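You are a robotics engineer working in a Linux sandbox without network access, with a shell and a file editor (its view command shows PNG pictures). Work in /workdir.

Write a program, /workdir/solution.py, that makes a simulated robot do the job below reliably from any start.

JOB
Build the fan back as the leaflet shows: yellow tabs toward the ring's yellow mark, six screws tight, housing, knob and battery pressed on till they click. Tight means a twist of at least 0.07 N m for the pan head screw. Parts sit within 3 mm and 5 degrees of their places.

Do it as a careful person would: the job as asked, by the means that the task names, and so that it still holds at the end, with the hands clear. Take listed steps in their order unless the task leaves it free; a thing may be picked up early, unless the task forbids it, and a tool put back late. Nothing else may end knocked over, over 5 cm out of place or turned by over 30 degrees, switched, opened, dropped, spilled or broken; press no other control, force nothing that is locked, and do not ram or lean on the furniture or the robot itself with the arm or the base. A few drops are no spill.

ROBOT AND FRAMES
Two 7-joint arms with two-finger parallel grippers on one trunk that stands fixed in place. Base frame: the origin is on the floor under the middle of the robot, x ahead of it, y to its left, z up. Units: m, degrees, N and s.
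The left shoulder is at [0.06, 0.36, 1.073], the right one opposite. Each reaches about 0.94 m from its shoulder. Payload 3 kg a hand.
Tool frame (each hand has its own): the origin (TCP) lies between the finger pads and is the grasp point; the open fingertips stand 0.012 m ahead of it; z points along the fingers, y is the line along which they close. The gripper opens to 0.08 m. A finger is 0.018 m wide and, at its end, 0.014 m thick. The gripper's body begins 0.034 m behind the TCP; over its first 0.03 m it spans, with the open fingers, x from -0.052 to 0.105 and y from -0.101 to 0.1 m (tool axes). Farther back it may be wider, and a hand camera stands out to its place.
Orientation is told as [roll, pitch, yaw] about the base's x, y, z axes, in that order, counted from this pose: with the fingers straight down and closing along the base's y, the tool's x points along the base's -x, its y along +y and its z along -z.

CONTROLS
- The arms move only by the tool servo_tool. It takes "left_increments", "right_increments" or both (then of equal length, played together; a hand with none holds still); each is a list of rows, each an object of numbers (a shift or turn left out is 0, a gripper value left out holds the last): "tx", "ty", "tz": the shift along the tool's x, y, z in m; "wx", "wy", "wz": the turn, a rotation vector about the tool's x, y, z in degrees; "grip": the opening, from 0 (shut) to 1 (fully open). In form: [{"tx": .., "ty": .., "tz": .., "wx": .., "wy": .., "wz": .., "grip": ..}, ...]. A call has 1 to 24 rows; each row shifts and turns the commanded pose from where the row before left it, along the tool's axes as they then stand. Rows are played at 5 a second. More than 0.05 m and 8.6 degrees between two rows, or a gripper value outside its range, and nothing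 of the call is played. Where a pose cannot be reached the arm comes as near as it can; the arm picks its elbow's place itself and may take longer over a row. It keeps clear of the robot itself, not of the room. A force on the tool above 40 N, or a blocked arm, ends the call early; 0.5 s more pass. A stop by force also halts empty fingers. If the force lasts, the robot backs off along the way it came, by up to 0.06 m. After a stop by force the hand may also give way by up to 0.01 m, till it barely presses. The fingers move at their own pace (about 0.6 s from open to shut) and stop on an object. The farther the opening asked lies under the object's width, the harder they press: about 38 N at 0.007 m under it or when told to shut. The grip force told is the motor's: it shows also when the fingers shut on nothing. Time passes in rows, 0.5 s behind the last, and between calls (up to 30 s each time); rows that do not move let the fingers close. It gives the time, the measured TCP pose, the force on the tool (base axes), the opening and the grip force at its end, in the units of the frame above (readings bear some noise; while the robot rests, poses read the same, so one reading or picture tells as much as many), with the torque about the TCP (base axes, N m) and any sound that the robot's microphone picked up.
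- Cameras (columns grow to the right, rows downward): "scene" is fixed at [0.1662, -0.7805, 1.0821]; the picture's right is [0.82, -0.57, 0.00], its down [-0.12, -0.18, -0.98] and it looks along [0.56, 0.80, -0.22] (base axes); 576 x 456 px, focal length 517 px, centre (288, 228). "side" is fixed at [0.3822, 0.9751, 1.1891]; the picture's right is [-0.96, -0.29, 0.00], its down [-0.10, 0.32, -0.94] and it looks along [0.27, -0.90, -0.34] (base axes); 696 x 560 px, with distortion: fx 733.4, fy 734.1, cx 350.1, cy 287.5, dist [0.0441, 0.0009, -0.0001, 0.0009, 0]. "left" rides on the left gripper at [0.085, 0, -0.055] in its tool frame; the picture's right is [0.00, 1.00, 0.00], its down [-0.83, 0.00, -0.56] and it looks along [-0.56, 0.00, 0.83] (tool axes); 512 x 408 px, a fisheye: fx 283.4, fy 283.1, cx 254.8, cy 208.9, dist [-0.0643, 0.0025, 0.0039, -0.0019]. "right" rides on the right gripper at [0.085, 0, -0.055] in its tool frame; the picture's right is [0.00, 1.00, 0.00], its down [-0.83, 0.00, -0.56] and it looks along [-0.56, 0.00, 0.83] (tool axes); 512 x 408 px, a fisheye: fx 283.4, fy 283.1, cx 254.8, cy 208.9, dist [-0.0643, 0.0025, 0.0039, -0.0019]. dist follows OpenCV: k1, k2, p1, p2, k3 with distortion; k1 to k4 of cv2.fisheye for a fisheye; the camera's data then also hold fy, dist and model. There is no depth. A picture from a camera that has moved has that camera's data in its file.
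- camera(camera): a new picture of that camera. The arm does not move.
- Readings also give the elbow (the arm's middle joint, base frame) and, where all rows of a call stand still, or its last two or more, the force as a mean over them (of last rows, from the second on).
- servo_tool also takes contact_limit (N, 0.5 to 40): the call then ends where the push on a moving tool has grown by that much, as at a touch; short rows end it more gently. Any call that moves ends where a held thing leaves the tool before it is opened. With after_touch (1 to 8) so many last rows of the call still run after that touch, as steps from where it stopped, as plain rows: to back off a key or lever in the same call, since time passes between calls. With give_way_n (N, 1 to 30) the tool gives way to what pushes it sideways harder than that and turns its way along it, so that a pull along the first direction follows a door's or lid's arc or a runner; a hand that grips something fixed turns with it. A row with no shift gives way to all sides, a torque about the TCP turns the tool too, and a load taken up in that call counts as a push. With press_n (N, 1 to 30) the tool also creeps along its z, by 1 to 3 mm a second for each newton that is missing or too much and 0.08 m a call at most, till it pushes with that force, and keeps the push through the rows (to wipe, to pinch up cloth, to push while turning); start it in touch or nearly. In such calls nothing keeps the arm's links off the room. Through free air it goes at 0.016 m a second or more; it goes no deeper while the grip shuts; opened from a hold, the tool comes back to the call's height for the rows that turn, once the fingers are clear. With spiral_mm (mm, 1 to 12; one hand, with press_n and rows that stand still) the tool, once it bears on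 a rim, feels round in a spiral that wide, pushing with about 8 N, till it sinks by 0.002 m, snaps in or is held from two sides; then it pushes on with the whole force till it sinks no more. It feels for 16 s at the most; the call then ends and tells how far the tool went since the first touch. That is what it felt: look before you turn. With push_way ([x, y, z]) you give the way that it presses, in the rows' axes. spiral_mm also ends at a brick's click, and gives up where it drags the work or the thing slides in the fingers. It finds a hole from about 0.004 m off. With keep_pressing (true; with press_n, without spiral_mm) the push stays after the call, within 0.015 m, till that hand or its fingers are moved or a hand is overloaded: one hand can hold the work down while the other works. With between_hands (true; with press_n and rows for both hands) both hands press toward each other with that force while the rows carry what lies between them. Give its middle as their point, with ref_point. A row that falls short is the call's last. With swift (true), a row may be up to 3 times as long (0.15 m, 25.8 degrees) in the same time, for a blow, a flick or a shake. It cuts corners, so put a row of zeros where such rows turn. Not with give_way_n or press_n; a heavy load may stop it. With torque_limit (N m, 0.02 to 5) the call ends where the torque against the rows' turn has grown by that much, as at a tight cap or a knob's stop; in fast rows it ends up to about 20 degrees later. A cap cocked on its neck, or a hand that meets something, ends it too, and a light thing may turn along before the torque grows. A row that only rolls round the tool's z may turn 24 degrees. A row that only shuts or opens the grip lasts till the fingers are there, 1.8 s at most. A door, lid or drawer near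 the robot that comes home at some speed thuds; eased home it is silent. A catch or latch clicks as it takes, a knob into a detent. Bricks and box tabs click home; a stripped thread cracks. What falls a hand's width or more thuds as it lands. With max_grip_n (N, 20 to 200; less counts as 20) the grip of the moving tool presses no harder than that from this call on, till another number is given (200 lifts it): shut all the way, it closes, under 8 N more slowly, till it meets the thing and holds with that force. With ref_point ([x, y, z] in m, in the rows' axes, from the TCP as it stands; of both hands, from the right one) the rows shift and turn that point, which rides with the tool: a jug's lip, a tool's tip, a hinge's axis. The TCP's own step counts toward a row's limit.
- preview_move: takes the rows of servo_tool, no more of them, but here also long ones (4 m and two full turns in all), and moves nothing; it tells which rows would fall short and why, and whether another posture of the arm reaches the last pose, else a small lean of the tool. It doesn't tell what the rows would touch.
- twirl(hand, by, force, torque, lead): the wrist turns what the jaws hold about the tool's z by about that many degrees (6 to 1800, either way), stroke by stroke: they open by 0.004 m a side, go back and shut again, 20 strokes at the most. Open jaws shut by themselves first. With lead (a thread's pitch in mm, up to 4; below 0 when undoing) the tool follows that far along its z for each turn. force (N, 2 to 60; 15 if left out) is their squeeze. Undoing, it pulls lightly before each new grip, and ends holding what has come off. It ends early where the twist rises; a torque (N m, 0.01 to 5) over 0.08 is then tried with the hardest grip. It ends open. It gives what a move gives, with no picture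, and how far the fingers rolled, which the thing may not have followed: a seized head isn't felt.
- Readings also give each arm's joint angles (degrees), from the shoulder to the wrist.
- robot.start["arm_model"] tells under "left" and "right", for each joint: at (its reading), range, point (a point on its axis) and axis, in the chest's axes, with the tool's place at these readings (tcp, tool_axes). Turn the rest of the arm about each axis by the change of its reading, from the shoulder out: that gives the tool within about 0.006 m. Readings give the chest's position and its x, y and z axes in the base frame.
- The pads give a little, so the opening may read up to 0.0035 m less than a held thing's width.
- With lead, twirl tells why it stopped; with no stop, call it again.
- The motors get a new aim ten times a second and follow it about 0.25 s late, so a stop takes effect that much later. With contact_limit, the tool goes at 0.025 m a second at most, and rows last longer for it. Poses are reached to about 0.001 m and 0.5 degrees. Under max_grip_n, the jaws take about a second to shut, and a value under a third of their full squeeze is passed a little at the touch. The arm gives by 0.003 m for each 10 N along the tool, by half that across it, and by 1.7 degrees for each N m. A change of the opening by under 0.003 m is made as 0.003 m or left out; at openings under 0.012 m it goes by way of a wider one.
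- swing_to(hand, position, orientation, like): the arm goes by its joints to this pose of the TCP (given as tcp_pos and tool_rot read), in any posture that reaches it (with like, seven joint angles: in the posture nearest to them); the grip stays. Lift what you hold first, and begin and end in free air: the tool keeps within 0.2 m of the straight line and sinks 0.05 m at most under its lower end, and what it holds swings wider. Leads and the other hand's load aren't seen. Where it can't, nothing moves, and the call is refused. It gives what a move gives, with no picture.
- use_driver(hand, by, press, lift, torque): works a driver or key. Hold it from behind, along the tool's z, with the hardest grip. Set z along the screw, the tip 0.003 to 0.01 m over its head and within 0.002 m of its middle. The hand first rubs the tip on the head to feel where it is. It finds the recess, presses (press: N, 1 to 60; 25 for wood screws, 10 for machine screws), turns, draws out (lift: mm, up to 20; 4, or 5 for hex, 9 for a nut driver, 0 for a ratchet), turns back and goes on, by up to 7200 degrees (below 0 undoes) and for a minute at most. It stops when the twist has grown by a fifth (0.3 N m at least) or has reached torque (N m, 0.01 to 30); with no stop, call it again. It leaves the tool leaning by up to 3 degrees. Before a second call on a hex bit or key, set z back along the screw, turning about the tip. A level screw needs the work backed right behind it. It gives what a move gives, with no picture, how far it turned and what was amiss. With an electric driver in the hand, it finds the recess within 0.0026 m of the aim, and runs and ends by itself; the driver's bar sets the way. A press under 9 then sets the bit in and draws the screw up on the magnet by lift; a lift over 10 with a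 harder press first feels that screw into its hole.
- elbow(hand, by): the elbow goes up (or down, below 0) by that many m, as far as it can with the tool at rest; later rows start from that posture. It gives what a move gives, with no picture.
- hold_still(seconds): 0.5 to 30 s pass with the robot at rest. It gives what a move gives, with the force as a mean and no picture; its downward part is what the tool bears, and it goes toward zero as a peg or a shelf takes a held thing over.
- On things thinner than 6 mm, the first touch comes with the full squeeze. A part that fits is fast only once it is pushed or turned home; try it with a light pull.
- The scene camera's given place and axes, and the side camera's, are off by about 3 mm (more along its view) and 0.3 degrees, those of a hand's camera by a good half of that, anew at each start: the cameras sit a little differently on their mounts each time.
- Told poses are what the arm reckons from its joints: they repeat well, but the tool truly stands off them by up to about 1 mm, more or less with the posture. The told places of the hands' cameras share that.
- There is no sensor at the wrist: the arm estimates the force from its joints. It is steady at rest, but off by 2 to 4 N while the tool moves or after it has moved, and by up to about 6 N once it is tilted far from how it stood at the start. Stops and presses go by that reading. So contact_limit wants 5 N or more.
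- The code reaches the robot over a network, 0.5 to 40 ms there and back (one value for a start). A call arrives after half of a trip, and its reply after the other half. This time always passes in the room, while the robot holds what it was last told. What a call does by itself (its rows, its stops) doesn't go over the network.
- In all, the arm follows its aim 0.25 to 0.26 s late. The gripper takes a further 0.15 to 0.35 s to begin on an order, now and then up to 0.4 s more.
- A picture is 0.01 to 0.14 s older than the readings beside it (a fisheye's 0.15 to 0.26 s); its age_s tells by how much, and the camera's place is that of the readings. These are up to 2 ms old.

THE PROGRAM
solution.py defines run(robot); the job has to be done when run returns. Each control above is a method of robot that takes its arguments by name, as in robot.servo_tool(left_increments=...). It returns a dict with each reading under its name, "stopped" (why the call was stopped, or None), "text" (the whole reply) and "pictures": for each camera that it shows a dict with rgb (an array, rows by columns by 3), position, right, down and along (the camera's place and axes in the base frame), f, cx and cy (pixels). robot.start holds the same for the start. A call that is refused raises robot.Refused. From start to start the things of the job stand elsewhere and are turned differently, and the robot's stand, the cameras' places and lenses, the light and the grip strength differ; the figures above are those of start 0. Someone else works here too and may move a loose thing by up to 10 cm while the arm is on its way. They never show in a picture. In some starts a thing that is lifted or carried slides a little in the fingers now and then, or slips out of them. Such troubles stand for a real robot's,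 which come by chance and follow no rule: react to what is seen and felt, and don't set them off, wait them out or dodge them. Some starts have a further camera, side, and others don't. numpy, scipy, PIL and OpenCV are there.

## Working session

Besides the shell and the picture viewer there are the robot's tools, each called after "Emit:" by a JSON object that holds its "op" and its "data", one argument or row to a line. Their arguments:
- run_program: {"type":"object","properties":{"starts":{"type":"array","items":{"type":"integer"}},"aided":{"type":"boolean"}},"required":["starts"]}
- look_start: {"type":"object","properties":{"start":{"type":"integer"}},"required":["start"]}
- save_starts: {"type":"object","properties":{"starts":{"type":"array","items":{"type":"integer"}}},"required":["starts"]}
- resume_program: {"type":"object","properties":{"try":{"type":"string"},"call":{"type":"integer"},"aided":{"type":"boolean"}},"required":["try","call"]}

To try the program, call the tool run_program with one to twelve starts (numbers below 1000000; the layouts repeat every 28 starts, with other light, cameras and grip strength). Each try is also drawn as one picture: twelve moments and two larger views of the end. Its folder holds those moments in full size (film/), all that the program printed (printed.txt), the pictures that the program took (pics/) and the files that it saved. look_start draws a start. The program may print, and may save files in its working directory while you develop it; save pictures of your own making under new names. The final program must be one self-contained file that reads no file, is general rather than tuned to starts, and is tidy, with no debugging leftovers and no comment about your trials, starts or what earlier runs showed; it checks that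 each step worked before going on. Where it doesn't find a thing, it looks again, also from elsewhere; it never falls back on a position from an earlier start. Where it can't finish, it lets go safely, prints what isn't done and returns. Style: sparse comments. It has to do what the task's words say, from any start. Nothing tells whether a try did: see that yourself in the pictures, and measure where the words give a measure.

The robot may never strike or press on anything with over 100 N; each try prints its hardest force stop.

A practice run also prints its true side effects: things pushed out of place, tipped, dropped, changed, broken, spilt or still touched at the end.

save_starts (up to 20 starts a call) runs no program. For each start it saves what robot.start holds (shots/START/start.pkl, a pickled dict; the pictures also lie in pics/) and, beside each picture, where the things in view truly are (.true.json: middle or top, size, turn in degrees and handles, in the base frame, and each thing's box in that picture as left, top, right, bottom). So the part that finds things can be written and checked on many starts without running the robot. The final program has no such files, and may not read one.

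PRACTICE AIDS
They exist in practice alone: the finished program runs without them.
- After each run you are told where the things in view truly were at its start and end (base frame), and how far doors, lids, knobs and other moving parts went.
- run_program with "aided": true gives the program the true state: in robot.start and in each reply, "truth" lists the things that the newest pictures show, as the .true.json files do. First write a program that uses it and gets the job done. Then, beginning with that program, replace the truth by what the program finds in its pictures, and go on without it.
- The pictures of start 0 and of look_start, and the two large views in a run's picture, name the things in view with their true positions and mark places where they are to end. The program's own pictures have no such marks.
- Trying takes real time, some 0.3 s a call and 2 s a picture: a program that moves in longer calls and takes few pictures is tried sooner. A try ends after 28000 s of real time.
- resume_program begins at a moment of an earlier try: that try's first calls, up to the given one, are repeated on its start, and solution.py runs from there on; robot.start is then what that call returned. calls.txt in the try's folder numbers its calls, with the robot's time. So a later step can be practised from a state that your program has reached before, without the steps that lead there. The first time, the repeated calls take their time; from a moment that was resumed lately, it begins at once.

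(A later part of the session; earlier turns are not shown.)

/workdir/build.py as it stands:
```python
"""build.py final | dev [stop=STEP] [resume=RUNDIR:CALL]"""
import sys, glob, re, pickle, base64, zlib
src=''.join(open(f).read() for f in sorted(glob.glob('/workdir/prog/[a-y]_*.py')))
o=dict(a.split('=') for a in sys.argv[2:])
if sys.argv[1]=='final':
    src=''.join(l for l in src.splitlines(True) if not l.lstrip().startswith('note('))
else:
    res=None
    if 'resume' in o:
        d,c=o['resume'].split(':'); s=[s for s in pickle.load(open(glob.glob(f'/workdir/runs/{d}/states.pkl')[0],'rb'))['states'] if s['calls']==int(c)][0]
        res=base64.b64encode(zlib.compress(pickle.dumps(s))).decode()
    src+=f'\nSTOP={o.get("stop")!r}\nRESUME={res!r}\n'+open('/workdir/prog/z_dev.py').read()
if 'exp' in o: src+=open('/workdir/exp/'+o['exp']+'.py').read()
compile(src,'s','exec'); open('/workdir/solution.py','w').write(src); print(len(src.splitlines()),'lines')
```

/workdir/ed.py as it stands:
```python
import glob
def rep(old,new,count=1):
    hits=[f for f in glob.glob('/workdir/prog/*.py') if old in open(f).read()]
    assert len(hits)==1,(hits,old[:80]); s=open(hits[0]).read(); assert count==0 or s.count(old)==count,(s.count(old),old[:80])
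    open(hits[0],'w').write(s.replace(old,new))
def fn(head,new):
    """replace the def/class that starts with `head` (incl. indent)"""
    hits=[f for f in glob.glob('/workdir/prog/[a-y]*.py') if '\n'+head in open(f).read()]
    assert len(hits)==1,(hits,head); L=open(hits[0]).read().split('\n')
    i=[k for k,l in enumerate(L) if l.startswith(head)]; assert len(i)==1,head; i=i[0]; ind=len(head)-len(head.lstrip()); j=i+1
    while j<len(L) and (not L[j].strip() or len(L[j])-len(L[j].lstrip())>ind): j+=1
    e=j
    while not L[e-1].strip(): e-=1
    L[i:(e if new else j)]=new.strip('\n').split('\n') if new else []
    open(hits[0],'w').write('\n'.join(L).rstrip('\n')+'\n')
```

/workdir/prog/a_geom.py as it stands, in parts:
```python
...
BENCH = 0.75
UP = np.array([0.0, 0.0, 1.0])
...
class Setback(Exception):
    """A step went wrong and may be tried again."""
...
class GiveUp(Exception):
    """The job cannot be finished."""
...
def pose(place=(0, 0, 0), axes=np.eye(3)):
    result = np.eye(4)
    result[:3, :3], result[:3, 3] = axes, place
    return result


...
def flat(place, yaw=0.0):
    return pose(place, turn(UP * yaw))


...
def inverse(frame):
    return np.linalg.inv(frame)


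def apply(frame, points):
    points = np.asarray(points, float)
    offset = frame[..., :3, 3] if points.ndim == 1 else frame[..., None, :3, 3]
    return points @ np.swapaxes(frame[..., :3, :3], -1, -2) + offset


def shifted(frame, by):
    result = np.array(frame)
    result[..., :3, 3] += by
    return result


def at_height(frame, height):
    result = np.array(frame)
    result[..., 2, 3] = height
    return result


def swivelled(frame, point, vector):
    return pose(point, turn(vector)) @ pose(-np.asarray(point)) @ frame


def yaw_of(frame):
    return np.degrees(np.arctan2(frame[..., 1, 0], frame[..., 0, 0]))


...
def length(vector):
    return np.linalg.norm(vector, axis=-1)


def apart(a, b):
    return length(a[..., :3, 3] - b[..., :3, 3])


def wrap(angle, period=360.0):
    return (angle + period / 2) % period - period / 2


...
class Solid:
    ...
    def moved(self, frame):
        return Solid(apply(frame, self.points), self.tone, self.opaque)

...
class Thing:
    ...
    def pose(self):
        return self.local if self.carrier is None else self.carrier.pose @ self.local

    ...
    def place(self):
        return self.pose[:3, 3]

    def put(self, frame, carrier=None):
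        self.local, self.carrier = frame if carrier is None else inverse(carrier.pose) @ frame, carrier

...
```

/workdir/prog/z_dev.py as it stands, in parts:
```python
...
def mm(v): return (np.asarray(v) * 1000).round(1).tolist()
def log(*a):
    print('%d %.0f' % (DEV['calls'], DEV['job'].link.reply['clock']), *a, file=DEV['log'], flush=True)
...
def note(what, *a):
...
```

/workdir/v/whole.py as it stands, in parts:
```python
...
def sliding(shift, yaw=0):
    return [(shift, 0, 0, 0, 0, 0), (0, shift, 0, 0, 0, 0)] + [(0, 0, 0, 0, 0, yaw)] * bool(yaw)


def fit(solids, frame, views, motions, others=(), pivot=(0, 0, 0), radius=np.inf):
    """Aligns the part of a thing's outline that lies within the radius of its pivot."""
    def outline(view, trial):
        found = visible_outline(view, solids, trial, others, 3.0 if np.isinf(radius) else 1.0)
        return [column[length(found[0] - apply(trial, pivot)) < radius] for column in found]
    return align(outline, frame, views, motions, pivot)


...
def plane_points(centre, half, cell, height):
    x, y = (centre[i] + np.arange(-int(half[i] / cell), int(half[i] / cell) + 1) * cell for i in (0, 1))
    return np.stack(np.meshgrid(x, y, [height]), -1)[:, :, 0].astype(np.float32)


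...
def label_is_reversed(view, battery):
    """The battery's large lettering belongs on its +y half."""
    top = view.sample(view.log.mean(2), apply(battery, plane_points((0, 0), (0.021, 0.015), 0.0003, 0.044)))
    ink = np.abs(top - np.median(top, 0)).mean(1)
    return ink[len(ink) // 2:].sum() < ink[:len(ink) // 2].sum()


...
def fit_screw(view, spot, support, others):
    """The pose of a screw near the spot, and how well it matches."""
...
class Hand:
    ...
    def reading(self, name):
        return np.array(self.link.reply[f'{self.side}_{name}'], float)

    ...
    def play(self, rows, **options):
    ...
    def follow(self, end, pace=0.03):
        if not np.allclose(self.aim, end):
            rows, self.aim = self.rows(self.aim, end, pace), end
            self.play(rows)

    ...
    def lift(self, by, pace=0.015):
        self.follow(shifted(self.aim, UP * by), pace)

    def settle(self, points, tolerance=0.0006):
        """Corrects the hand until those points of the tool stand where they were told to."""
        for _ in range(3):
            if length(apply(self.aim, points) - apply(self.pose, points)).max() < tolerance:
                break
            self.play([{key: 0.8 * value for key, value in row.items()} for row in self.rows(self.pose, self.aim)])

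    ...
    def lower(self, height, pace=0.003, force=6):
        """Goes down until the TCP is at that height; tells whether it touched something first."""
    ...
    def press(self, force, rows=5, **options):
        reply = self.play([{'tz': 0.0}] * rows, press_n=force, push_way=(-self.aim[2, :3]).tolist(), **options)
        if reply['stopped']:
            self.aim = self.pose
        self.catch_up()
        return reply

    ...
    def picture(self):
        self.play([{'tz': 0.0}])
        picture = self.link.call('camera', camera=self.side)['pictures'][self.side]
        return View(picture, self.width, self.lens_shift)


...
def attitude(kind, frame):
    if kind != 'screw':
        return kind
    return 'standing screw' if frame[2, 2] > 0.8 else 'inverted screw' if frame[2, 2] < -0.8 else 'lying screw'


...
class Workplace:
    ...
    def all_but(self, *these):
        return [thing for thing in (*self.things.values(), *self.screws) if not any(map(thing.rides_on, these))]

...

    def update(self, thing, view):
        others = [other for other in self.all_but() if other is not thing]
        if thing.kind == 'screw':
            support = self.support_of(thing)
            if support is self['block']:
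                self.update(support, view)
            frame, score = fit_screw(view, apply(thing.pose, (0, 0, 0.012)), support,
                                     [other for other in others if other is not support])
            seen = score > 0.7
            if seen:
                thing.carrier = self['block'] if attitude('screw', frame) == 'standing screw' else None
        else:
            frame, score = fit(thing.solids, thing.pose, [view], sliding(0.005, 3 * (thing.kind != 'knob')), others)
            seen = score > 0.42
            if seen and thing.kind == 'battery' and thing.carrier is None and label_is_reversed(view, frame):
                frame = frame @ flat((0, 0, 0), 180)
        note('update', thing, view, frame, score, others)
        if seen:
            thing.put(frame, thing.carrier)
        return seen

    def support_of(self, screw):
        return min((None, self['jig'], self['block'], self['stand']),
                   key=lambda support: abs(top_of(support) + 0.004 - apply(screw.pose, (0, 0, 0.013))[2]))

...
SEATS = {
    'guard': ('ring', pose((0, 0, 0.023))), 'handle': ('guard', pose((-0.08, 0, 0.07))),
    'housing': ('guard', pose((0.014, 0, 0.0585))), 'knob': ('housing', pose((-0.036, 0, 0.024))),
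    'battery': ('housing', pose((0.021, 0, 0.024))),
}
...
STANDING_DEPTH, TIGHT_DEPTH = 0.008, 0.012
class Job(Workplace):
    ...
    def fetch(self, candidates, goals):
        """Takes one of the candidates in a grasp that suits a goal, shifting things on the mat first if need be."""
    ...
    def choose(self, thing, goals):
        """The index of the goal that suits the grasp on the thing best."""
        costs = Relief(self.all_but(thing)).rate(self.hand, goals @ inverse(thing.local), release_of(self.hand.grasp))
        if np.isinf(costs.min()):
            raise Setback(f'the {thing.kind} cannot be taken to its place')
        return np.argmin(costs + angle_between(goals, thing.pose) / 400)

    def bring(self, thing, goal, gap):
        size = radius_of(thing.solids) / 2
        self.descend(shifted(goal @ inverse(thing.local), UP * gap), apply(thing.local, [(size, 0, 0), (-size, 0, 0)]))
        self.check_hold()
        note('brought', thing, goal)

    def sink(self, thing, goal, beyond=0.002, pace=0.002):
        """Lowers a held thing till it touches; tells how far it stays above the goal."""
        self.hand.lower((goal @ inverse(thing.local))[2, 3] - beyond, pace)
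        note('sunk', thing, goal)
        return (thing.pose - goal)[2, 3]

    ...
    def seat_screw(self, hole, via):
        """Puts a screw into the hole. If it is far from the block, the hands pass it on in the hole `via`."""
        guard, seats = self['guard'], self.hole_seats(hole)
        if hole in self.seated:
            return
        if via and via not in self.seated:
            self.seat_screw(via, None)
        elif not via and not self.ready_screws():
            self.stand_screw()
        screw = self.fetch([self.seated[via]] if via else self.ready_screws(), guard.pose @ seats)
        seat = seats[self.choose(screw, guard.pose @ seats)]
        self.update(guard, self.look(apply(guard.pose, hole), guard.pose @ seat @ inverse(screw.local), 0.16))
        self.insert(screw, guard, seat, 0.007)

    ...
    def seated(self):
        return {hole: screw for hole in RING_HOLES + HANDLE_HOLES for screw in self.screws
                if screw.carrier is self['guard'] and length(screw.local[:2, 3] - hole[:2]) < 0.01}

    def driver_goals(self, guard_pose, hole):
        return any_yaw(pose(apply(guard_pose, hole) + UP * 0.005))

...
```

View /workdir/v/a.png

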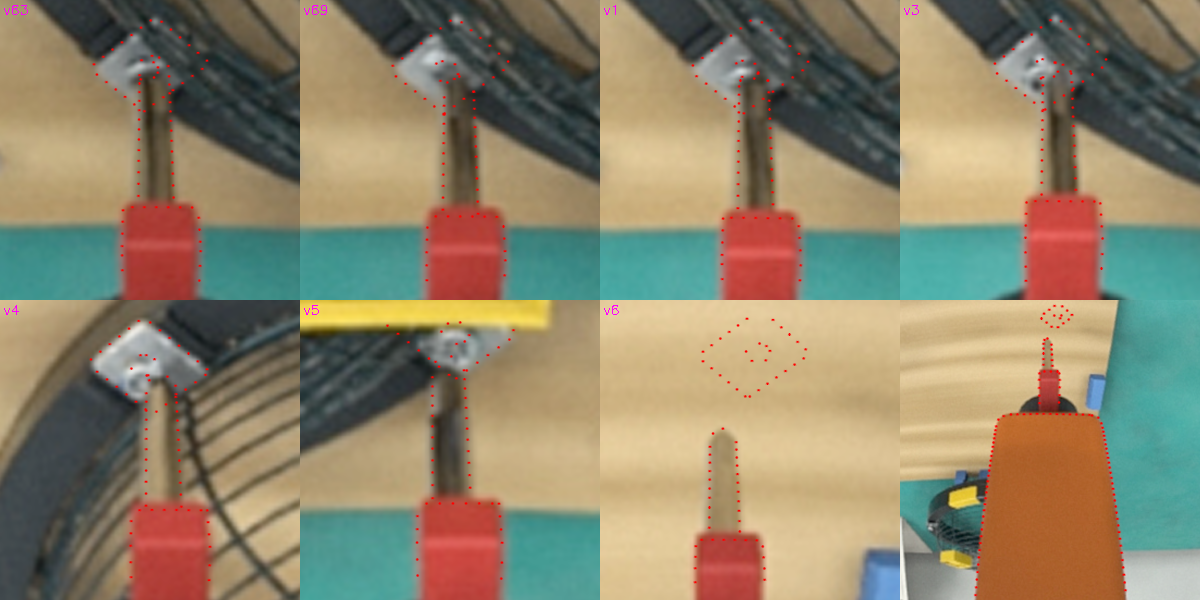

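```bash
cd /workdir && cat > exp/probe.py <<'E'

def tighten(self, hole):
    driver, guard = self['driver'], self['guard']
    if driver.carrier is None:
        self.fetch([driver], self.driver_goals(guard.pose, hole))
    hand, goals = self.hand, self.driver_goals(guard.pose, hole)
    k = self.choose(driver, goals)
    self.bring(driver, goals[k], 0.014)
    view = hand.picture(); note('picture', 'tip', view)
    f, s = fit(guard.solids, guard.pose, [view], sliding(.006), [o for o in self.all_but() if o is not guard], hole, .03)
    guard.put(f, guard.carrier)
    goal = self.driver_goals(guard.pose, hole)[k]
    def tr():
        T = self.link.reply['truth']; sh = [x for x in T if x['name'].endswith('shaft')][0]
        sc = [x for x in T if x['name'] == 'pan head screw' and length(np.array(x['centre']) - sh['pivot']) < .05]
        return (mm(np.array(sh['pivot']) - sc[0]['centre']), sc[0]['centre'][2], sc[0]['yaw']) if sc else None, sh['now']
    n = len(self.tight); res = []
    for dx in (range(-7, 8) if n in (0, 1) else (-2, 0, 2)):
        g = shifted(goal, (dx / 1000, 0, 0))
        hand.follow(shifted(g @ inverse(driver.local), UP * 0.008)); hand.settle(driver.local[None, :3, 3])
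        hand.lower((g @ inverse(driver.local))[2, 3] - 0.001, 0.001, 5)
        log('probe', dx, mm(driver.place - goal[:3, 3]), hand.reading('contact_force').round(), tr())
        res.append((driver.place[2] + (abs(dx) > 3), dx))
        hand.follow(at_height(hand.aim, (g @ inverse(driver.local))[2, 3] + 0.008))
    g = shifted(goal, (min(res)[1] / 1000, 0, 0))
    hand.follow(shifted(g @ inverse(driver.local), UP * 0.008)); hand.settle(driver.local[None, :3, 3])
    hand.play([{'tz': 0.0}] * 3); log('free', hand.reading('contact_force').round(1), hand.reading('wrist_torque'))
    self.sink(driver, g, 0)
    for force in (10, 14, 14, 14, 14, 14):
        clicked = 'click' in hand.press(force, 8)['text']
        log('driven', mm(driver.place - goal[:3, 3]), hand.reading('contact_force').round(), hand.reading('wrist_torque'), tr())
        if clicked: break
    y0 = yaw_of(driver.pose)
    for i in range(12 if n == 1 else 4):
        hand.follow(swivelled(hand.aim, driver.place, UP * 1))
        log('untwist', i + 1, '%.1f' % wrap(yaw_of(driver.pose) - y0), mm(driver.place - goal[:3, 3]), hand.reading('contact_force').round(), hand.reading('wrist_torque'), tr())
    for i in range(7):
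        hand.lift(0.002)
        log('lift', mm(driver.place - goal[:3, 3]), hand.reading('contact_force').round(), hand.reading('wrist_torque'), tr())
    self.seated[hole].local = pose(hole - UP * TIGHT_DEPTH)
    self.tight.add(hole)
    if n == 2: raise KeyboardInterrupt
Job.tighten = tighten
E
python build.py dev resume=026_start2:547 stop=present exp=probe
```

```text
1801 lines
```

Emit:
{"op": "resume_program", "data": {
  "try": "026_start2",
  "call": 547,
  "aided": true
}}

```text
start 2: the program ran to its end; ended at 1188 s after 270 calls; force stops 0; side effects: fb drivers power is still touched; picture: runs/029_start2/film.png
truly, at the start (base frame, m): domed wire guard middle [0.604, 0.462, 0.787], turned -51.0 degrees; short carry handle middle [0.706, -0.098, 0.773], turned -94.0 degrees; pan head screw middle [0.637, -0.151, 0.753], turned -16.0 degrees; pan head screw middle [0.403, -0.112, 0.754], turned 26.0 degrees; pan head screw middle [0.456, -0.176, 0.754], turned -32.0 degrees; pan head screw middle [0.657, -0.34, 0.754], turned 94.0 degrees; pan head screw middle [0.624, -0.212, 0.753], turned -116.0 degrees; control housing middle [0.593, -0.279, 0.766], turned -171.0 degrees; ribbed speed knob middle [0.487, -0.099, 0.758], turned -105.0 degrees; small battery middle [0.456, -0.263, 0.772], turned -66.0 degrees; electric cross screwdriver middle [0.729, -0.233, 0.909], turned -90.0 degrees; cross screwdriver middle [0.73, -0.316, 0.851], turned -90.0 degrees; way bar (green end pushed in: it drives in; red: o middle [0.724, -0.233, 0.858], slid to 0.005 (shut -0.005, open 0.005); electric cross screwdriver shaft middle [0.73, -0.233, 0.805], turned to -0.0 degrees (shut 0.0, open 360.0); rim ring middle [0.605,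 0.1, 0.778], turned -90.0 degrees; leaflet middle [0.943, 0.038, 0.883], turned -94.0 degrees
truly, at the end (base frame, m): domed wire guard middle [0.607, 0.101, 0.822], turned -90.0 degrees; short carry handle middle [0.768, -0.128, 0.773], turned -99.0 degrees; pan head screw middle [0.699, 0.192, 0.792], turned 7.0 degrees; pan head screw middle [0.515, 0.009, 0.792], turned 162.0 degrees; pan head screw middle [0.59, -0.135, 0.771], turned 132.0 degrees; pan head screw middle [0.59, -0.165, 0.771], turned 180.0 degrees; pan head screw middle [0.516, 0.192, 0.792], turned -37.0 degrees; pan head screw middle [0.699, 0.008, 0.788], turned 1.0 degrees; control housing middle [0.593, -0.279, 0.766], turned -171.0 degrees; ribbed speed knob middle [0.487, -0.099, 0.758], turned -105.0 degrees; small battery middle [0.456, -0.263, 0.772], turned -66.0 degrees; electric cross screwdriver middle [0.704, 0.191, 0.916], turned -72.0 degrees; way bar (green end pushed in: it drives in; red: o middle [0.705, 0.19, 0.865], slid to 0.005 (shut -0.005, open 0.005); electric cross screwdriver shaft middle [0.715, 0.193, 0.813], turned to -26319.3 degrees (shut 0.0, open 360.0); rim ring middle [0.607, 0.1, 0.778], turned -90.0 degrees; leaflet middle [0.943, 0.038, 0.883], turned -94.0 degrees
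truly, parts that move: way bar (green end pushed in: it drives in; red: o slides from -5 (shut) to 5 (open) mm: 5 at the start, 5 to 5 on the way, 5 at the end; electric cross screwdriver shaft turns from 0 (shut) to 360 (open) degrees: -0 at the start, -26319.3 to -0 on the way, -26319.3 at the end
```

```bash
cd /workdir && ./lg 029_start2 558 | sed -E 's/^[0-9]+ //; s/\. / /g; s/\.\]/]/g' | grep -v "stopped\|STEP\|picture\|brought"
```

```text
gripped w 42.0 z 0.1 ['tiperr [-1.1 1.5 -0.1] ax [-0.01 0 0]']
probe -7 [-7.2 0.4 -1.7] [-1 -4 -4] (([-8 2 2] 0.792 -48.0) 0.0)
probe -6 [-7.1 0.2 -1] [-2 -1 -2] (([-8 2 3] 0.792 -48.0) 0.0)
probe -5 [-4.9 -1.3 4.6] [-1 -2 -3] (([-5 0 9] 0.792 -50.0) -12.1)
probe -4 [-3.7 -0.3 4.7] [-2 -3 -2] (([-4 1 9] 0.792 -50.0) -12.1)
probe -3 [-2.5 -0.8 4.6] [-3 -2 -1] (([-3 1 9] 0.792 -50.0) -12.1)
probe -2 [0 -0.6 2.7] [-1 -2 -1] (([0 0 7] 0.792 -50.0) -12.1)
probe -1 [0.1 1.7 4.6] [-1 -2 -2] (([0 3 9] 0.792 -50.0) -12.1)
probe 0 [0.3 1.9 4.7] [-2 -2 -3] (([0 3 9] 0.792 -58.0) -28.1)
probe 1 [0.2 -0.5 2.7] [-4 -1 -5] (([0 0 7] 0.792 -58.0) -28.1)
probe 2 [0.3 -0.4 2.7] [-1 -0 -3] (([0 0 7] 0.792 -58.0) -28.1)
probe 3 [2.7 -0.6 4.7] [-0 -1 -3] (([2 0 9] 0.792 -58.0) -28.1)
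probe 4 [5.4 -1 4.5] [-0 -1 -3] (([5 0 9] 0.792 -58.0) -28.1)
probe 5 [4.6 0.2 4.7] [-1 -2 -4] (([4 1 9] 0.792 -58.0) -28.1)
probe 6 [6.7 0.6 -1.3] [ 0 0 -3] (([7 1 3] 0.792 -58.0) -28.1)
probe 7 [7.3 -0.8 -1] [-1 -2 -4] (([7 0 3] 0.792 -58.0) -28.1)
free [ 0 -1.9 -4.8] [ 0.15 -0.14 -0.03]
sunk [-1.2 -0.2 2.6] F [1 -3 -4] w 42.0 ['tiperr [-0.6 0.2 -0.1] ax [-0.01 0 -28.1]'] 
driven [0.2 -0.2 1.5] [ 0 -3 6] [0.18 0.01 0.08] (([0 0 7] 0.791 84.0) -606.3)
driven [0 0 -1.1] [-1 -3 10] [-0.08 0.15 0.11] (([0 0 7] 0.788 -145.0) -1918.0)
! heard: click
driven [1.2 0.4 -2.4] [-0 -3 10] [0.02 0.16 0.95] (([0 0 6] 0.788 -7.0) -2534.3)
untwist 1 0.5 [1.3 0.5 -2.4] [-1 -3 11] [0.1 0.31 0.75] (([0 0 6] 0.788 -7.0) -2534.3)
untwist 2 1.4 [1.2 0.6 -2.4] [-0 -4 10] [0.16 0.15 0.66] (([0 0 6] 0.788 -6.0) -2534.3)
untwist 3 2.3 [1 0.3 -2.4] [-1 -4 10] [0.12 0.13 0.49] (([0 0 6] 0.788 -5.0) -2534.3)
untwist 4 2.9 [0.8 0.5 -2.4] [-0 -3 9] [ 0.3 -0.01 0.51] (([0 0 6] 0.788 -4.0) -2534.3)
lift [1 0.4 -2.4] [-1 -3 7] [0.23 0.02 0.56] (([0 0 6] 0.788 -4.0) -2534.3)
lift [0.9 0.4 -2.4] [-0 -3 4] [ 0.26 -0.03 0.6 ] (([0 0 6] 0.788 -4.0) -2534.3)
lift [0.8 0.4 -2.4] [-0 -3 2] [ 0.32 -0.03 0.63] (([0 0 6] 0.788 -4.0) -2534.3)
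lift [0.9 0.5 -2.4] [-1 -3 -1] [ 0.47 -0.19 0.68] (([0 0 6] 0.788 -4.0) -2534.2)
lift [0.9 0.3 -2.4] [ 0 -3 -4] [ 0.32 -0.19 0.65] (([0 0 6] 0.788 -4.0) -2534.2)
lift [0.8 0 -2.1] [ 0 -3 -9] [ 0.47 -0.19 0.67] (([0 0 6] 0.788 -4.0) -2534.2)
lift [0.7 -0.2 0.5] [-1 -2 -9] [ 0.25 -0.15 0.5 ] (([0 0 6] 0.791 -4.0) -2534.2)
probe -7 [-8.6 0.3 4.8] [-1 -1 -4] (([2 -3 9] 0.792 159.0) -2545.3)
probe -6 [-3.9 -0.2 -1.6] [-0 0 -4] (([7 -3 3] 0.792 159.0) -2545.3)
probe -5 [-3.9 -0.3 -1.5] [ 1 -1 -4] (([7 -3 3] 0.792 159.0) -2545.3)
probe -4 [-3.8 -0.3 -1.2] [ 1 -3 -4] (([7 -3 3] 0.792 159.0) -2545.3)
probe -3 [-1.9 -0.5 -1.6] [ 0 -0 -4] (([9 -3 3] 0.792 159.0) -2545.3)
probe -2 [-0.8 0.1 -1.5] [-0 -1 -2] (([10 -3 3] 0.792 159.0) -2545.3)
probe -1 [-1.7 1.1 -1.7] [-2 -3 -2] (([9 -1 3] 0.792 159.0) -2545.3)
probe 0 [0.5 -0.3 -1.6] [-2 -3 -4] (([12 -3 3] 0.792 159.0) -2545.3)
probe 1 [1.4 -0.6 -1.5] [-1 -2 -4] (([12 -3 3] 0.792 159.0) -2545.3)
probe 2 [2.2 -0.2 -1.6] [-2 -3 -5] (([13 -2 3] 0.792 159.0) -2545.3)
probe 3 [2.7 -0.2 -1.1] [-3 -2 -5] (([14 -3 3] 0.792 159.0) -2545.3)
probe 4 [3.9 -1.4 -0.8] [-3 -5 -4] (([15 -4 4] 0.792 159.0) -2545.3)
probe 5 [5 -0.5 -0.2] [-2 -4 -3] (([14 -2 4] 0.792 159.0) -2545.3)
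probe 6 [8.2 -1.7 -0.4] [-3 -5 -1] (([16 -4 4] 0.792 159.0) -2545.3)
probe 7 [5.4 0.5 -0.6] [-4 -6 -2] (([13 -1 4] 0.792 159.0) -2545.3)
free [ 0.2 -0.3 -4 ] [ 0.01 -0.06 -0.01]
sunk [1 -0.2 0.6] F [1 -1 -4] w 42.0 ['tiperr [9.7 -0.8 -0.1] ax [-0.06 0 -2545.3]'] 
driven [-1.3 -3.1 -3.4] [-2 -5 8] [-0.59 -0.15 0.05] (([6 -5 1] 0.792 162.0) -3146.4)
driven [1.5 -0.2 -3.7] [-0 -2 10] [-0.2 -0.56 -0.1 ] (([10 -2 1] 0.792 162.0) -4212.2)
driven [1 0 -3.8] [ 0 -3 8] [-0.1 -0.45 0.1 ] (([9 -2 1] 0.792 162.0) -5331.6)
driven [3 1.4 -6.6] [ 1 -2 3] [-0.07 -0.94 0.25] (([13 -1 -2] 0.792 162.0) -6311.4)
driven [2.5 -5.2 -6.8] [ 0 -5 10] [-0.67 -0.48 0.03] (([15 -8 -2] 0.792 162.0) -7190.2)
driven [1.5 -4.7 -6.8] [-1 -4 9] [-0.56 -0.39 0 ] (([15 -8 -2] 0.792 162.0) -8706.1)
untwist 1 0.9 [0.7 -5.2 -6.8] [-2 -6 11] [-0.68 -0.42 -0.04] (([15 -8 -2] 0.792 162.0) -9246.2)
untwist 2 2.2 [1.1 -4.3 -6.9] [-1 -5 10] [-0.64 -0.62 0.01] (([16 -7 -2] 0.792 162.0) -9938.2)
untwist 3 3.2 [0.9 -4.4 -6.9] [-1 -6 11] [-1.06 -0.68 -0.05] (([16 -7 -2] 0.792 162.0) -10488.8)
untwist 4 4.1 [1.5 -2.1 -6.9] [-0 -4 11] [-0.65 -0.69 0.05] (([17 -4 -2] 0.792 162.0) -11001.6)
untwist 5 5.3 [1.3 -2.9 -6.9] [-0 -5 11] [-0.59 -0.49 0.04] (([17 -5 -2] 0.792 162.0) -11501.0)
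untwist 6 6.1 [1.5 -2.7 -7] [-0 -6 11] [-0.58 -0.34 0.13] (([17 -4 -2] 0.792 162.0) -12026.1)
untwist 7 6.9 [1.3 -2.7 -7] [ 0 -5 11] [-0.62 -0.55 0.14] (([17 -4 -2] 0.792 162.0) -12516.5)
untwist 8 7.9 [1.2 -2.8 -7] [-1 -7 16] [-0.97 -0.58 0.03] (([17 -4 -2] 0.792 162.0) -13033.5)
untwist 9 9.3 [1.2 -4 -7.4] [-2 -5 12] [-0.64 -0.51 0.09] (([17 -5 -2] 0.792 162.0) -13525.5)
untwist 10 10.0 [0.9 -3.4 -7.4] [-1 -5 13] [-0.61 -0.66 0.06] (([17 -4 -2] 0.792 162.0) -14063.3)
untwist 11 11.0 [0.8 -3.5 -7] [-1 -5 11] [-0.51 -0.65 0.08] (([16 -4 -2] 0.792 162.0) -14558.1)
untwist 12 12.1 [1 -3.9 -7] [-4 -7 12] [-0.16 -0.27 0.1 ] (([17 -4 -2] 0.792 162.0) -15025.1)
lift [1 -3.5 -6.9] [-2 -7 7] [-0.56 -0.54 0.12] (([16 -4 -2] 0.792 162.0) -15376.0)
lift [0.5 -2.7 -6.9] [ 0 -4 3] [-0.38 -0.42 0.08] (([16 -4 -2] 0.792 162.0) -15537.9)
lift [-1 -1.1 -6.8] [-0 -4 1] [-0.14 -0.58 0.17] (([14 -2 -2] 0.792 162.0) -15602.5)
lift [-0.8 -1.2 -6.8] [ 0 -3 -3] [-0.01 -0.45 0.17] (([14 -2 -2] 0.792 162.0) -15608.2)
lift [-2 -1.3 -6.1] [-0 -3 -8] [-0.13 -0.31 0.17] (([14 -2 -1] 0.792 162.0) -15608.2)
lift [-2.6 -1.1 -3.6] [-1 -2 -8] [-0.13 -0.41 0.03] (([14 -2 -2] 0.795 162.0) -15608.2)
lift [-3.4 0.2 -1.1] [-2 -2 -4] [ 0.02 -0.12 0.04] (([12 0 4] 0.792 162.0) -15608.2)
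probe -2 [-2 -0.2 -1.6] [ 0 0 -3] (([17 1 3] 0.792 7.0) -15608.2)
probe 0 [0.9 -0.1 -1.6] [-0 0 -3] (([20 1 3] 0.792 7.0) -15608.2)
probe 2 [2.2 0 -1.9] [ 0 -2 -4] (([22 2 3] 0.792 7.0) -15608.2)
free [-0.4 -1.5 -5.4] [ 0.2 -0.2 0.07]
sunk [-0.2 -0.1 0.6] F [-1 -1 -4] w 42.0 ['tiperr [16.7 1.4 -0.1] ax [-0.1 -0.01 -15608.2]'] 
driven [1.9 -0.3 -32.9] [-2 -1 -3] [ 0.12 -0.16 0.12] (([21 1 -28] 0.792 7.0) -15608.2)
driven [6.2 -2.6 -35] [-2 -4 11] [-0.51 -0.56 0.1 ] (([25 -1 -30] 0.792 7.0) -16541.6)
driven [5.9 -2.6 -35.1] [-1 -3 10] [-0.56 -0.63 0.08] (([25 -1 -30] 0.792 7.0) -18051.2)
driven [5.8 -2.6 -35.1] [-1 -4 10] [-0.64 -0.73 0.05] (([25 -1 -30] 0.792 7.0) -19559.1)
driven [6.3 -3 -35.1] [-1 -3 10] [-0.65 -0.66 0.02] (([25 -2 -30] 0.792 7.0) -21114.0)
driven [6.5 -3.1 -35] [-1 -3 10] [-0.65 -0.58 0.06] (([26 -2 -30] 0.792 7.0) -22642.7)
untwist 1 1.1 [6.5 -3.6 -35.3] [-2 -4 12] [-0.56 -0.52 0 ] (([26 -2 -30] 0.792 7.0) -23197.2)
untwist 2 2.0 [7.3 -3.7 -35.1] [-2 -4 11] [-0.5 -0.59 -0.07] (([27 -2 -30] 0.792 7.0) -23757.6)
untwist 3 2.9 [7.5 -4 -35.3] [-2 -3 12] [-0.6 -0.74 -0.11] (([27 -2 -30] 0.792 7.0) -24312.0)
untwist 4 4.1 [7.3 -3.4 -35.1] [-1 -3 12] [-0.55 -0.82 -0.08] (([26 -1 -30] 0.792 7.0) -24944.8)
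lift [6.7 -3.2 -35.1] [-1 -4 10] [-0.47 -0.62 -0.03] (([26 -1 -30] 0.792 7.0) -25455.0)
lift [5.8 -3.5 -34.9] [-1 -3 7] [-0.44 -0.6 -0.03] (([25 -1 -30] 0.792 7.0) -25844.7)
lift [4.6 -1.6 -35.1] [-1 -3 5] [-0.05 -0.44 0.04] (([23 1 -30] 0.792 7.0) -26089.5)
lift [3 0 -35] [-2 -2 2] [ 0.16 -0.4 0.11] (([22 3 -30] 0.792 7.0) -26205.2)
lift [2.2 -0.5 -34.9] [-2 -1 1] [ 0.17 -0.38 0.11] (([21 3 -30] 0.792 7.0) -26272.9)
lift [1.3 -1.1 -34.9] [-2 -2 -2] [ 0.13 -0.2 0 ] (([21 2 -30] 0.792 7.0) -26319.3)
lift [1.4 -0.7 -32.9] [-1 -2 -4] [ 0.21 -0.25 0.04] (([21 2 -28] 0.792 7.0) -26319.3)
END cpu 5
```

```bash
cd /workdir
python - <<'E'
from ed import *
fn("    def tighten(",'''
    def tighten(self, hole):
        driver, guard = self['driver'], self['guard']
        if driver.carrier is None:
            self.fetch([driver], self.driver_goals(guard.pose, hole))
        hand, choice = self.hand, self.choose(driver, self.driver_goals(guard.pose, hole))
        self.bring(driver, self.driver_goals(guard.pose, hole)[choice], 0.016)
        if not self.sight_tip(hole):
            raise Setback('the screw is not to be seen under the driver')
        head = self.find_recess(self.driver_goals(guard.pose, hole)[choice])
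        clicked = any('click' in hand.press(14, 8)['text'] for _ in range(5) if driver.place[2] > head - 0.0088)
        note('driven', driver, self.driver_goals(guard.pose, hole)[choice])
        home = driver.place[2] < apply(guard.pose, hole)[2] + 0.005 or driver.place[2] < head - 0.006
        self.draw_out(hole)
        if not (clicked and home):
            raise Setback('the screw is not tight')
        self.seated[hole].local = pose(hole - UP * TIGHT_DEPTH)
        self.tight.add(hole)
        self['ring'].put(guard.pose @ inverse(SEATS['guard'][1]), guard)

    def sight_tip(self, hole):
        view = self.hand.picture()
        return self.update(self['driver'], view) and self.update(self['guard'], view, hole)

    def find_recess(self, goal):
        """Dabs at a screw's head until the bit sinks into the recess; tells the height of the head."""
        hand, driver = self.hand, self['driver']
        places = plane_points(goal[:3, 3], (0.012, 0.012), 0.0005, 0)[..., :2].reshape(-1, 2)
        hand.follow(shifted(goal @ inverse(driver.local), UP * 0.012))
        target, dabs = goal[:2, 3] + 0.003 * hand.aim[:2, 1], []
        tip = driver.place
        for _ in range(24):
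            hand.follow(shifted(hand.aim, np.append(target - tip[:2], 0)))
            touched = hand.lower((goal @ inverse(driver.local))[2, 3] - 0.0035, 0.0015, 5)
            tip = driver.place
            note('dab', np.round((tip - goal[:3, 3]) * 1000, 1), touched)
            dabs.append((tip[:2], tip[2] if touched else 0))
            head, odds = max(BENCH, *(height for _, height in dabs)), np.exp(-length(places - goal[:2, 3]) / 0.0012)
            if 0.0011 < head - dabs[-1][1] < 0.0036:
                return head
            for place, height in dabs:
                nearest, farthest = [(1.3, 5.6), (0, 1.3), (5, 99)][np.digitize(head - height, (0.0011, 0.0036))]
                odds[np.abs(length(places - place) * 2000 - nearest - farthest) > farthest - nearest] *= 0.03
            target = places[ndimage.gaussian_filter(odds.reshape(49, 49), 1.5).argmax()]
            hand.lift(max(head, goal[2, 3] + 0.005) + 0.004 - tip[2])
        raise Setback('the bit did not find the recess')

    def draw_out(self, hole):
        """Eases the twist off the bit, or else it would lift the fan."""
        hand, driver, guard = self.hand, self['driver'], self['guard']
        tip, down = driver.place, hand.aim[2, 3]
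        for _ in range(4):
            hand.lift(0.006)
            for _ in range(8):
                twist = hand.reading('wrist_torque')[2]
                note('twist', twist, round(float(yaw_of(driver.pose)), 1), hand.reading('contact_force').round())
                if abs(twist) < 0.1:
                    break
                hand.follow(swivelled(hand.aim, tip, UP * np.clip(twist * 8, -4, 4)))
            for wiggle in (1.5, -3, 3, -3, 1.5):
                hand.follow(shifted(swivelled(hand.aim, tip, UP * wiggle), UP * 0.0025))
                note('lift', round((driver.place - tip)[2] * 1000, 1), hand.reading('wrist_torque')[2], hand.reading('contact_force').round())
            guard.put(shifted(guard.pose, (tip - apply(guard.pose, hole)) * (1, 1, 0)), guard.carrier)
            rest = guard.local
            if self.sight_tip(hole) and apart(guard.local, rest) < 0.004:
                return
            guard.local = rest
            hand.lower(down - 0.002)
        raise GiveUp('the bit sticks in a screw')
''')
fn("    def update(",'''
    def update(self, thing, view, hole=None):
        """Corrects a thing's pose from the view, if need be for one of its holes; tells whether it was seen."""
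        others = [other for other in self.all_but() if other is not thing]
        if thing.carrier is self.hand:
            x, y = thing.pose[:3, :2].T
            motions = [(*x * .005, 0, 0, 0), (*y * .003, 0, 0, 0), (0, 0, 0, *y * 4), (0, 0, 0, *x)]
            frame, score = fit(thing.solids, thing.pose, [view], motions, pivot=inverse(thing.local)[:3, 3])
            seen = score > 0.42
        elif thing.kind == 'screw':
            support = self.support_of(thing)
            if support is self['block']:
                self.update(support, view)
            frame, score = fit_screw(view, apply(thing.pose, (0, 0, 0.012)), support,
                                     [other for other in others if other is not support])
            seen = score > 0.7
            if seen:
                thing.carrier = self['block'] if attitude('screw', frame) == 'standing screw' else None
        elif hole is not None:
            riders = [other for other in others if other.kind == 'handle' and other.carrier is thing]
            solids = thing.solids + [solid.moved(rider.local) for rider in riders for solid in rider.solids]
            frame, score = fit(solids, thing.pose, [view], sliding(0.007), set(others) - set(riders), hole, 0.03)
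            seen = score > 0.4
        else:
            frame, score = fit(thing.solids, thing.pose, [view], sliding(0.005, 3 * (thing.kind != 'knob')), others)
            seen = score > 0.42
            if seen and thing.kind == 'battery' and thing.carrier is None and label_is_reversed(view, frame):
                frame = frame @ flat((0, 0, 0), 180)
        note('update', thing, view, frame, score, others)
        if seen:
            thing.put(frame, thing.carrier)
        return seen
''')
rep("guard.pose @ seat @ inverse(screw.local), 0.16))","guard.pose @ seat @ inverse(screw.local), 0.16), hole)")
E
python build.py dev resume=026_start2:547
```

```text
1815 lines
```

Emit:
{"op": "resume_program", "data": {
  "try": "026_start2",
  "call": 547,
  "aided": true
}}

```text
start 2: the program ran to its end; ended at 1341 s after 310 calls; force stops 0; side effects: none; picture: runs/030_start2/film.png
truly, at the start (base frame, m): domed wire guard middle [0.604, 0.462, 0.787], turned -51.0 degrees; short carry handle middle [0.706, -0.098, 0.773], turned -94.0 degrees; pan head screw middle [0.637, -0.151, 0.753], turned -16.0 degrees; pan head screw middle [0.403, -0.112, 0.754], turned 26.0 degrees; pan head screw middle [0.456, -0.176, 0.754], turned -32.0 degrees; pan head screw middle [0.657, -0.34, 0.754], turned 94.0 degrees; pan head screw middle [0.624, -0.212, 0.753], turned -116.0 degrees; control housing middle [0.593, -0.279, 0.766], turned -171.0 degrees; ribbed speed knob middle [0.487, -0.099, 0.758], turned -105.0 degrees; small battery middle [0.456, -0.263, 0.772], turned -66.0 degrees; electric cross screwdriver middle [0.729, -0.233, 0.909], turned -90.0 degrees; cross screwdriver middle [0.73, -0.316, 0.851], turned -90.0 degrees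; way bar (green end pushed in: it drives in; red: o middle [0.724, -0.233, 0.858], slid to 0.005 (shut -0.005, open 0.005); electric cross screwdriver shaft middle [0.73, -0.233, 0.805], turned to -0.0 degrees (shut 0.0, open 360.0); rim ring middle [0.605, 0.1, 0.778], turned -90.0 degrees; leaflet middle [0.943, 0.038, 0.883], turned -94.0 degrees
truly, at the end (base frame, m): domed wire guard middle [0.606, 0.1, 0.822], turned -90.0 degrees; short carry handle middle [0.768, -0.128, 0.773], turned -99.0 degrees; pan head screw middle [0.698, 0.191, 0.788], turned 60.0 degrees; pan head screw middle [0.514, 0.008, 0.788], turned -150.0 degrees; pan head screw middle [0.59, -0.135, 0.771], turned 132.0 degrees; pan head screw middle [0.59, -0.165, 0.771], turned 180.0 degrees; pan head screw middle [0.514, 0.191, 0.788], turned 2.0 degrees; control housing middle [0.593, -0.279, 0.766], turned -171.0 degrees; ribbed speed knob middle [0.487, -0.099, 0.758], turned -105.0 degrees; small battery middle [0.456, -0.263, 0.772], turned -66.0 degrees
truly, parts that move: way bar (green end pushed in: it drives in; red: o slides from -5 (shut) to 5 (open) mm: 5 at the start, 5 to 5 on the way, 5 at the end; electric cross screwdriver shaft turns from 0 (shut) to 360 (open) degrees: -0 at the start, -11717.6 to -0 on the way, -11717.6 at the end
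mount: the handle is not where it should be
mount: no grasp suits the handle
mount: no grasp suits the handle
mount: no grasp suits the handle
mount: no grasp suits the handle
mount: no grasp suits the handle
Stopped, since mount keeps failing. Not done: handle, housing, knob, battery, 2 of the screws.
```

```bash
cd /workdir && cat > lg <<'E'
#!/bin/bash
# lg RUN [fromcall [tocall]]
awk -v a=${2:-0} -v b=${3:-99999} '$1>=a && $1<=b' /workdir/runs/$1/log.txt | grep -v "  find \|  spots\|  screws \|it sank and bears" | sed -E "s/\(the readings are from after the stop\)//; s/; the commanded pose is now the measured one//; s/yaw -?0.0 //; s/tilt 0 ?//; s/\['tiperr//; s/'\]//; s/^([0-9]+) [0-9]+ +/\1 /; s/\.0?([], ])/\1/g; s/, / /g; s/ +/ /g; s/-0([] ])/0\1/g; s/\[ /[/g; s/([[ -])0\./\1./g" | cut -c1-170
E
./lg 030_start2 558 | cut -d' ' -f2- | paste -sd'|' | sed 's/|STEP/\nSTEP/g' | cut -c1-1300
```

```text
brought [.3 .2 15.7] F [-1 -3 -2] w 42 [-1.4 .9 -.2] ax [0 0 0] [0 -30 0]|see driver v1 .80 [-3.4 0 .1] 0 [2.1 .9 -.2] ax [0 0 0] |see guard v1 .52 [5.6 -1.5 0] 0 err [-3.3 .1 0] yaw 1 |dab [1.1 2.3 4.6] True|dab [.2 -.1 4.5] True|dab [-3.4 .5 2.4] True|! heard: click|driven [-2.1 1 -2.7] F [-2 -1 11] [.03 .12 .76] w 41.8 [1.4 -.4 .2] ax [-.02 0 -2527] |twist .71 1 [-1 -1 3]|twist .23 4.1 [-3 -2 4]|twist .2 5.8 [-3 -2 2]|twist .26 7.4 [-3 -3 3]|twist .24 9.6 [-3 -2 4]|twist .14 11.3 [-4 -2 3]|twist .13 12.4 [-4 -3 4]|twist .14 13.7 [-3 -2 3]|lift 0 .16 [-3 -3 -1]|lift 3.7 .05 [-1 -1 -4]|lift 6 .04 [-2 -1 -4]|lift 8.1 .19 [-1 -2 -4]|lift 10.4 .04 [0 -2 -4]|see driver v2 .80 [-.6 -.1 0] 0 [1.8 .1 -.1] ax [-.03 0 -2527] |see guard v2 .49 [1.8 -.8 0] 0 err [-2 -1 0] yaw 1 
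STEP tighten ((0.0919 -.0919 .0065),)|brought [-.1 .1 16.5] F [-3 -2 -2] w 42 [1.5 .2 0] ax [-.03 0 -2527] [0 -32 15]|see driver v3 .79 [-2 -1.4 0] 0 [3.5 1.6 0] ax [-.03 -.01 -2527] |see guard v3 .69 [-.1 -2.6 0] 0 err [-1.9 1.6 0] yaw 1 |dab [-1.2 2.8 4.3] True|dab [.5 -.1 4.3] True|dab [-1.9 -.1 4.3] True|dab [.1 -1.6 4.5] True|dab [2.5 2.5 -3.4] False|dab [-4.1 -1.4 2.3] True|! heard: click|driven [-2.6 -.9 -2.9] F [-4 -1 11] [-.18 .06 .7] w 41.8 [2.1 .8 .4] ax [-.03 -.01 -5038.8] |twist .77 16 [-3 1 -2]|twist .19 18.8 [-4 -1 3]|twist .05 20.3 [-2 -2 -1]|lift 1.1 -.05 [-1 0 -5]|lift 4.6 .11 [0 -1 -3]|lift 6.6 .15 [1 -1 -4]|lift 9.6 -.07 [1 0 -4]|lift 11.7 -.05 [0 0 -5]|see driver v4 .77 [-.4 .2 0] 0 [2.1 .9 -.2] ax [-.02 -.01 -5038.7] |see guard v4 .80 [2.5 .2 0] 0 err [-2.9 2.2 0] yaw 1 
STEP tighten ((-.0919 .0919 .0065),)|brought [0 .2 15.8] F [0 -2 -3] w 42 [1.7 .6 -.3] ax [-.03 -.01 -5038.7] [0 -32 15]|see driver v5 .83 [-.5 -.3 0] 0 [2.2 .8 .5] ax [-.03 -.01 -5038.7] |see guard v5 .53 [-3 2.4 0] 0 err [.2 -.2 0] yaw 1 |dab [-.9 2 4.3] True|dab [.2 .9 4.5] True|dab [-.3 -1.5 4 ] True|dab [3.6 .6 -1.7] False|dab [-3.7 -.4 2.1] True|! heard: click|driven [-2.3 -.2 -2.6] F [-2 -2 11] [-.05 .05 .71] w 41.8 [1.1 1.6 .1] ax [-.03 -.01 -7529.3] |twist .73 16.4 [-1 -1 3]|twist .13 19.3 [-1 0 3]|twist .08 19.9 [-1 0 5]|lift 0 .1 [-1 0 1]|lift 0 .35 [-1 -1 -4]|lift 4.3 -.09 [-2 -1 -4]|lift 6.2 -.03 [-2 -1 -5]|lift 8.7 .01 [-1 -1 -4]|see driver v6 .84 [.2 -.2 0] 0 [.5 1.2 .4] ax [-.03 -.01 -7528.3] |see guard v6 .63 [3.3 1 0] 0 err [-.8 -1.1 0] yaw 1 
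STEP tighten ((-.0919 -.0919 .0065),)|brought [.4 -.1 16.3] F [0 -2 -5] w 42 [1.1 .6 .2] ax [-.02 -.01 -7528.3] [0 -32 15]|see driver v7 .80 [1.7 1.4 0] 0 [-.6 -.5 .2] ax [-.02 -.01 -7528.3] |see guard v7 .69 [-1.2 -2.3 0] 0 err [.3 1.2 0] yaw 1 |dab [-.7 3.4 4.5] True|dab [-.5 .2 2.5] True|! heard: click|driven [.4 .5 -2.7] F [-1 -1 10] [-.2 -.13 .51] w 41.8 [-1.7 -.7 .2] ax [-.02 0 -10103] |twist .59 16.1 [-1 0 2]|twist .07 19.2 [-3 -1 2]|lift .4 .23 [-1 -1 -2]|lift .9 .66 [1 -2 -9]|lift 5.7 .16 [1 -2 -6]|lift 7.9 .08 [0 -2 -4]|lift 10.5 -.01 [-1 -2 -3]|see driver v8 .80 [-3.8 -1.2 0] 0 [1.3 .6 0] ax [-.01 0 -10103] |see guard v8 .72 [.1 -1 0] 0 err [-.1 1.7 0] yaw 1 
STEP return_driver ()|brought [-.2 -.2 68.2] F [-2 -2 -5] w 42 [2.6 .4 -.2] ax [-.03 0 -10103] [0 -33 0]|sunk [-1.8 .4 58.6] F [-2 -2 -3] w 42 [1.2 -.2 -.6] ax [-.02 0 -10103] |felt [.4 -.1 .2] F [2 -12 2] w 42 [-1 .3 -.2] ax [-.02 .03 -11598.2] |sunk [.2 .1 .2] F [-1 -4 -3] w 42 [-.8 .1 -.2] ax [-.02 .03 -11717.6] 
STEP present ([(-.07 -.045 .0723) (-.07 .045 .0723)],)|reach [[0 1.5 1.5] [0 1.5 1.5]] [0 0]
STEP mount ('handle',)|plan handle [707.3 -98.1 750] right .8 direct [0 0 -4]|see handle v9 .23 [-5.1 -1.5 0] -3.1 err [65.8 -28.5 0] yaw -2.2 |PRINT mount: the handle is not where it should be
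STEP mount ('handle',)|PRINT mount: no grasp suits the handle
STEP mount ('handle',)|PRINT mount: no grasp suits the handle|swung off [6 0 -6 0 1 0 -1] .6
STEP mount ('handle',)|PRINT mount: no grasp suits the handle
STEP mount ('handle',)|PRINT mount: no grasp suits the handle
STEP mount ('handle',)|PRINT mount: no grasp suits the handle|PRINT Stopped since mount keeps failing Not done: handle housing knob battery 2 of the screws.|END cpu 73
```

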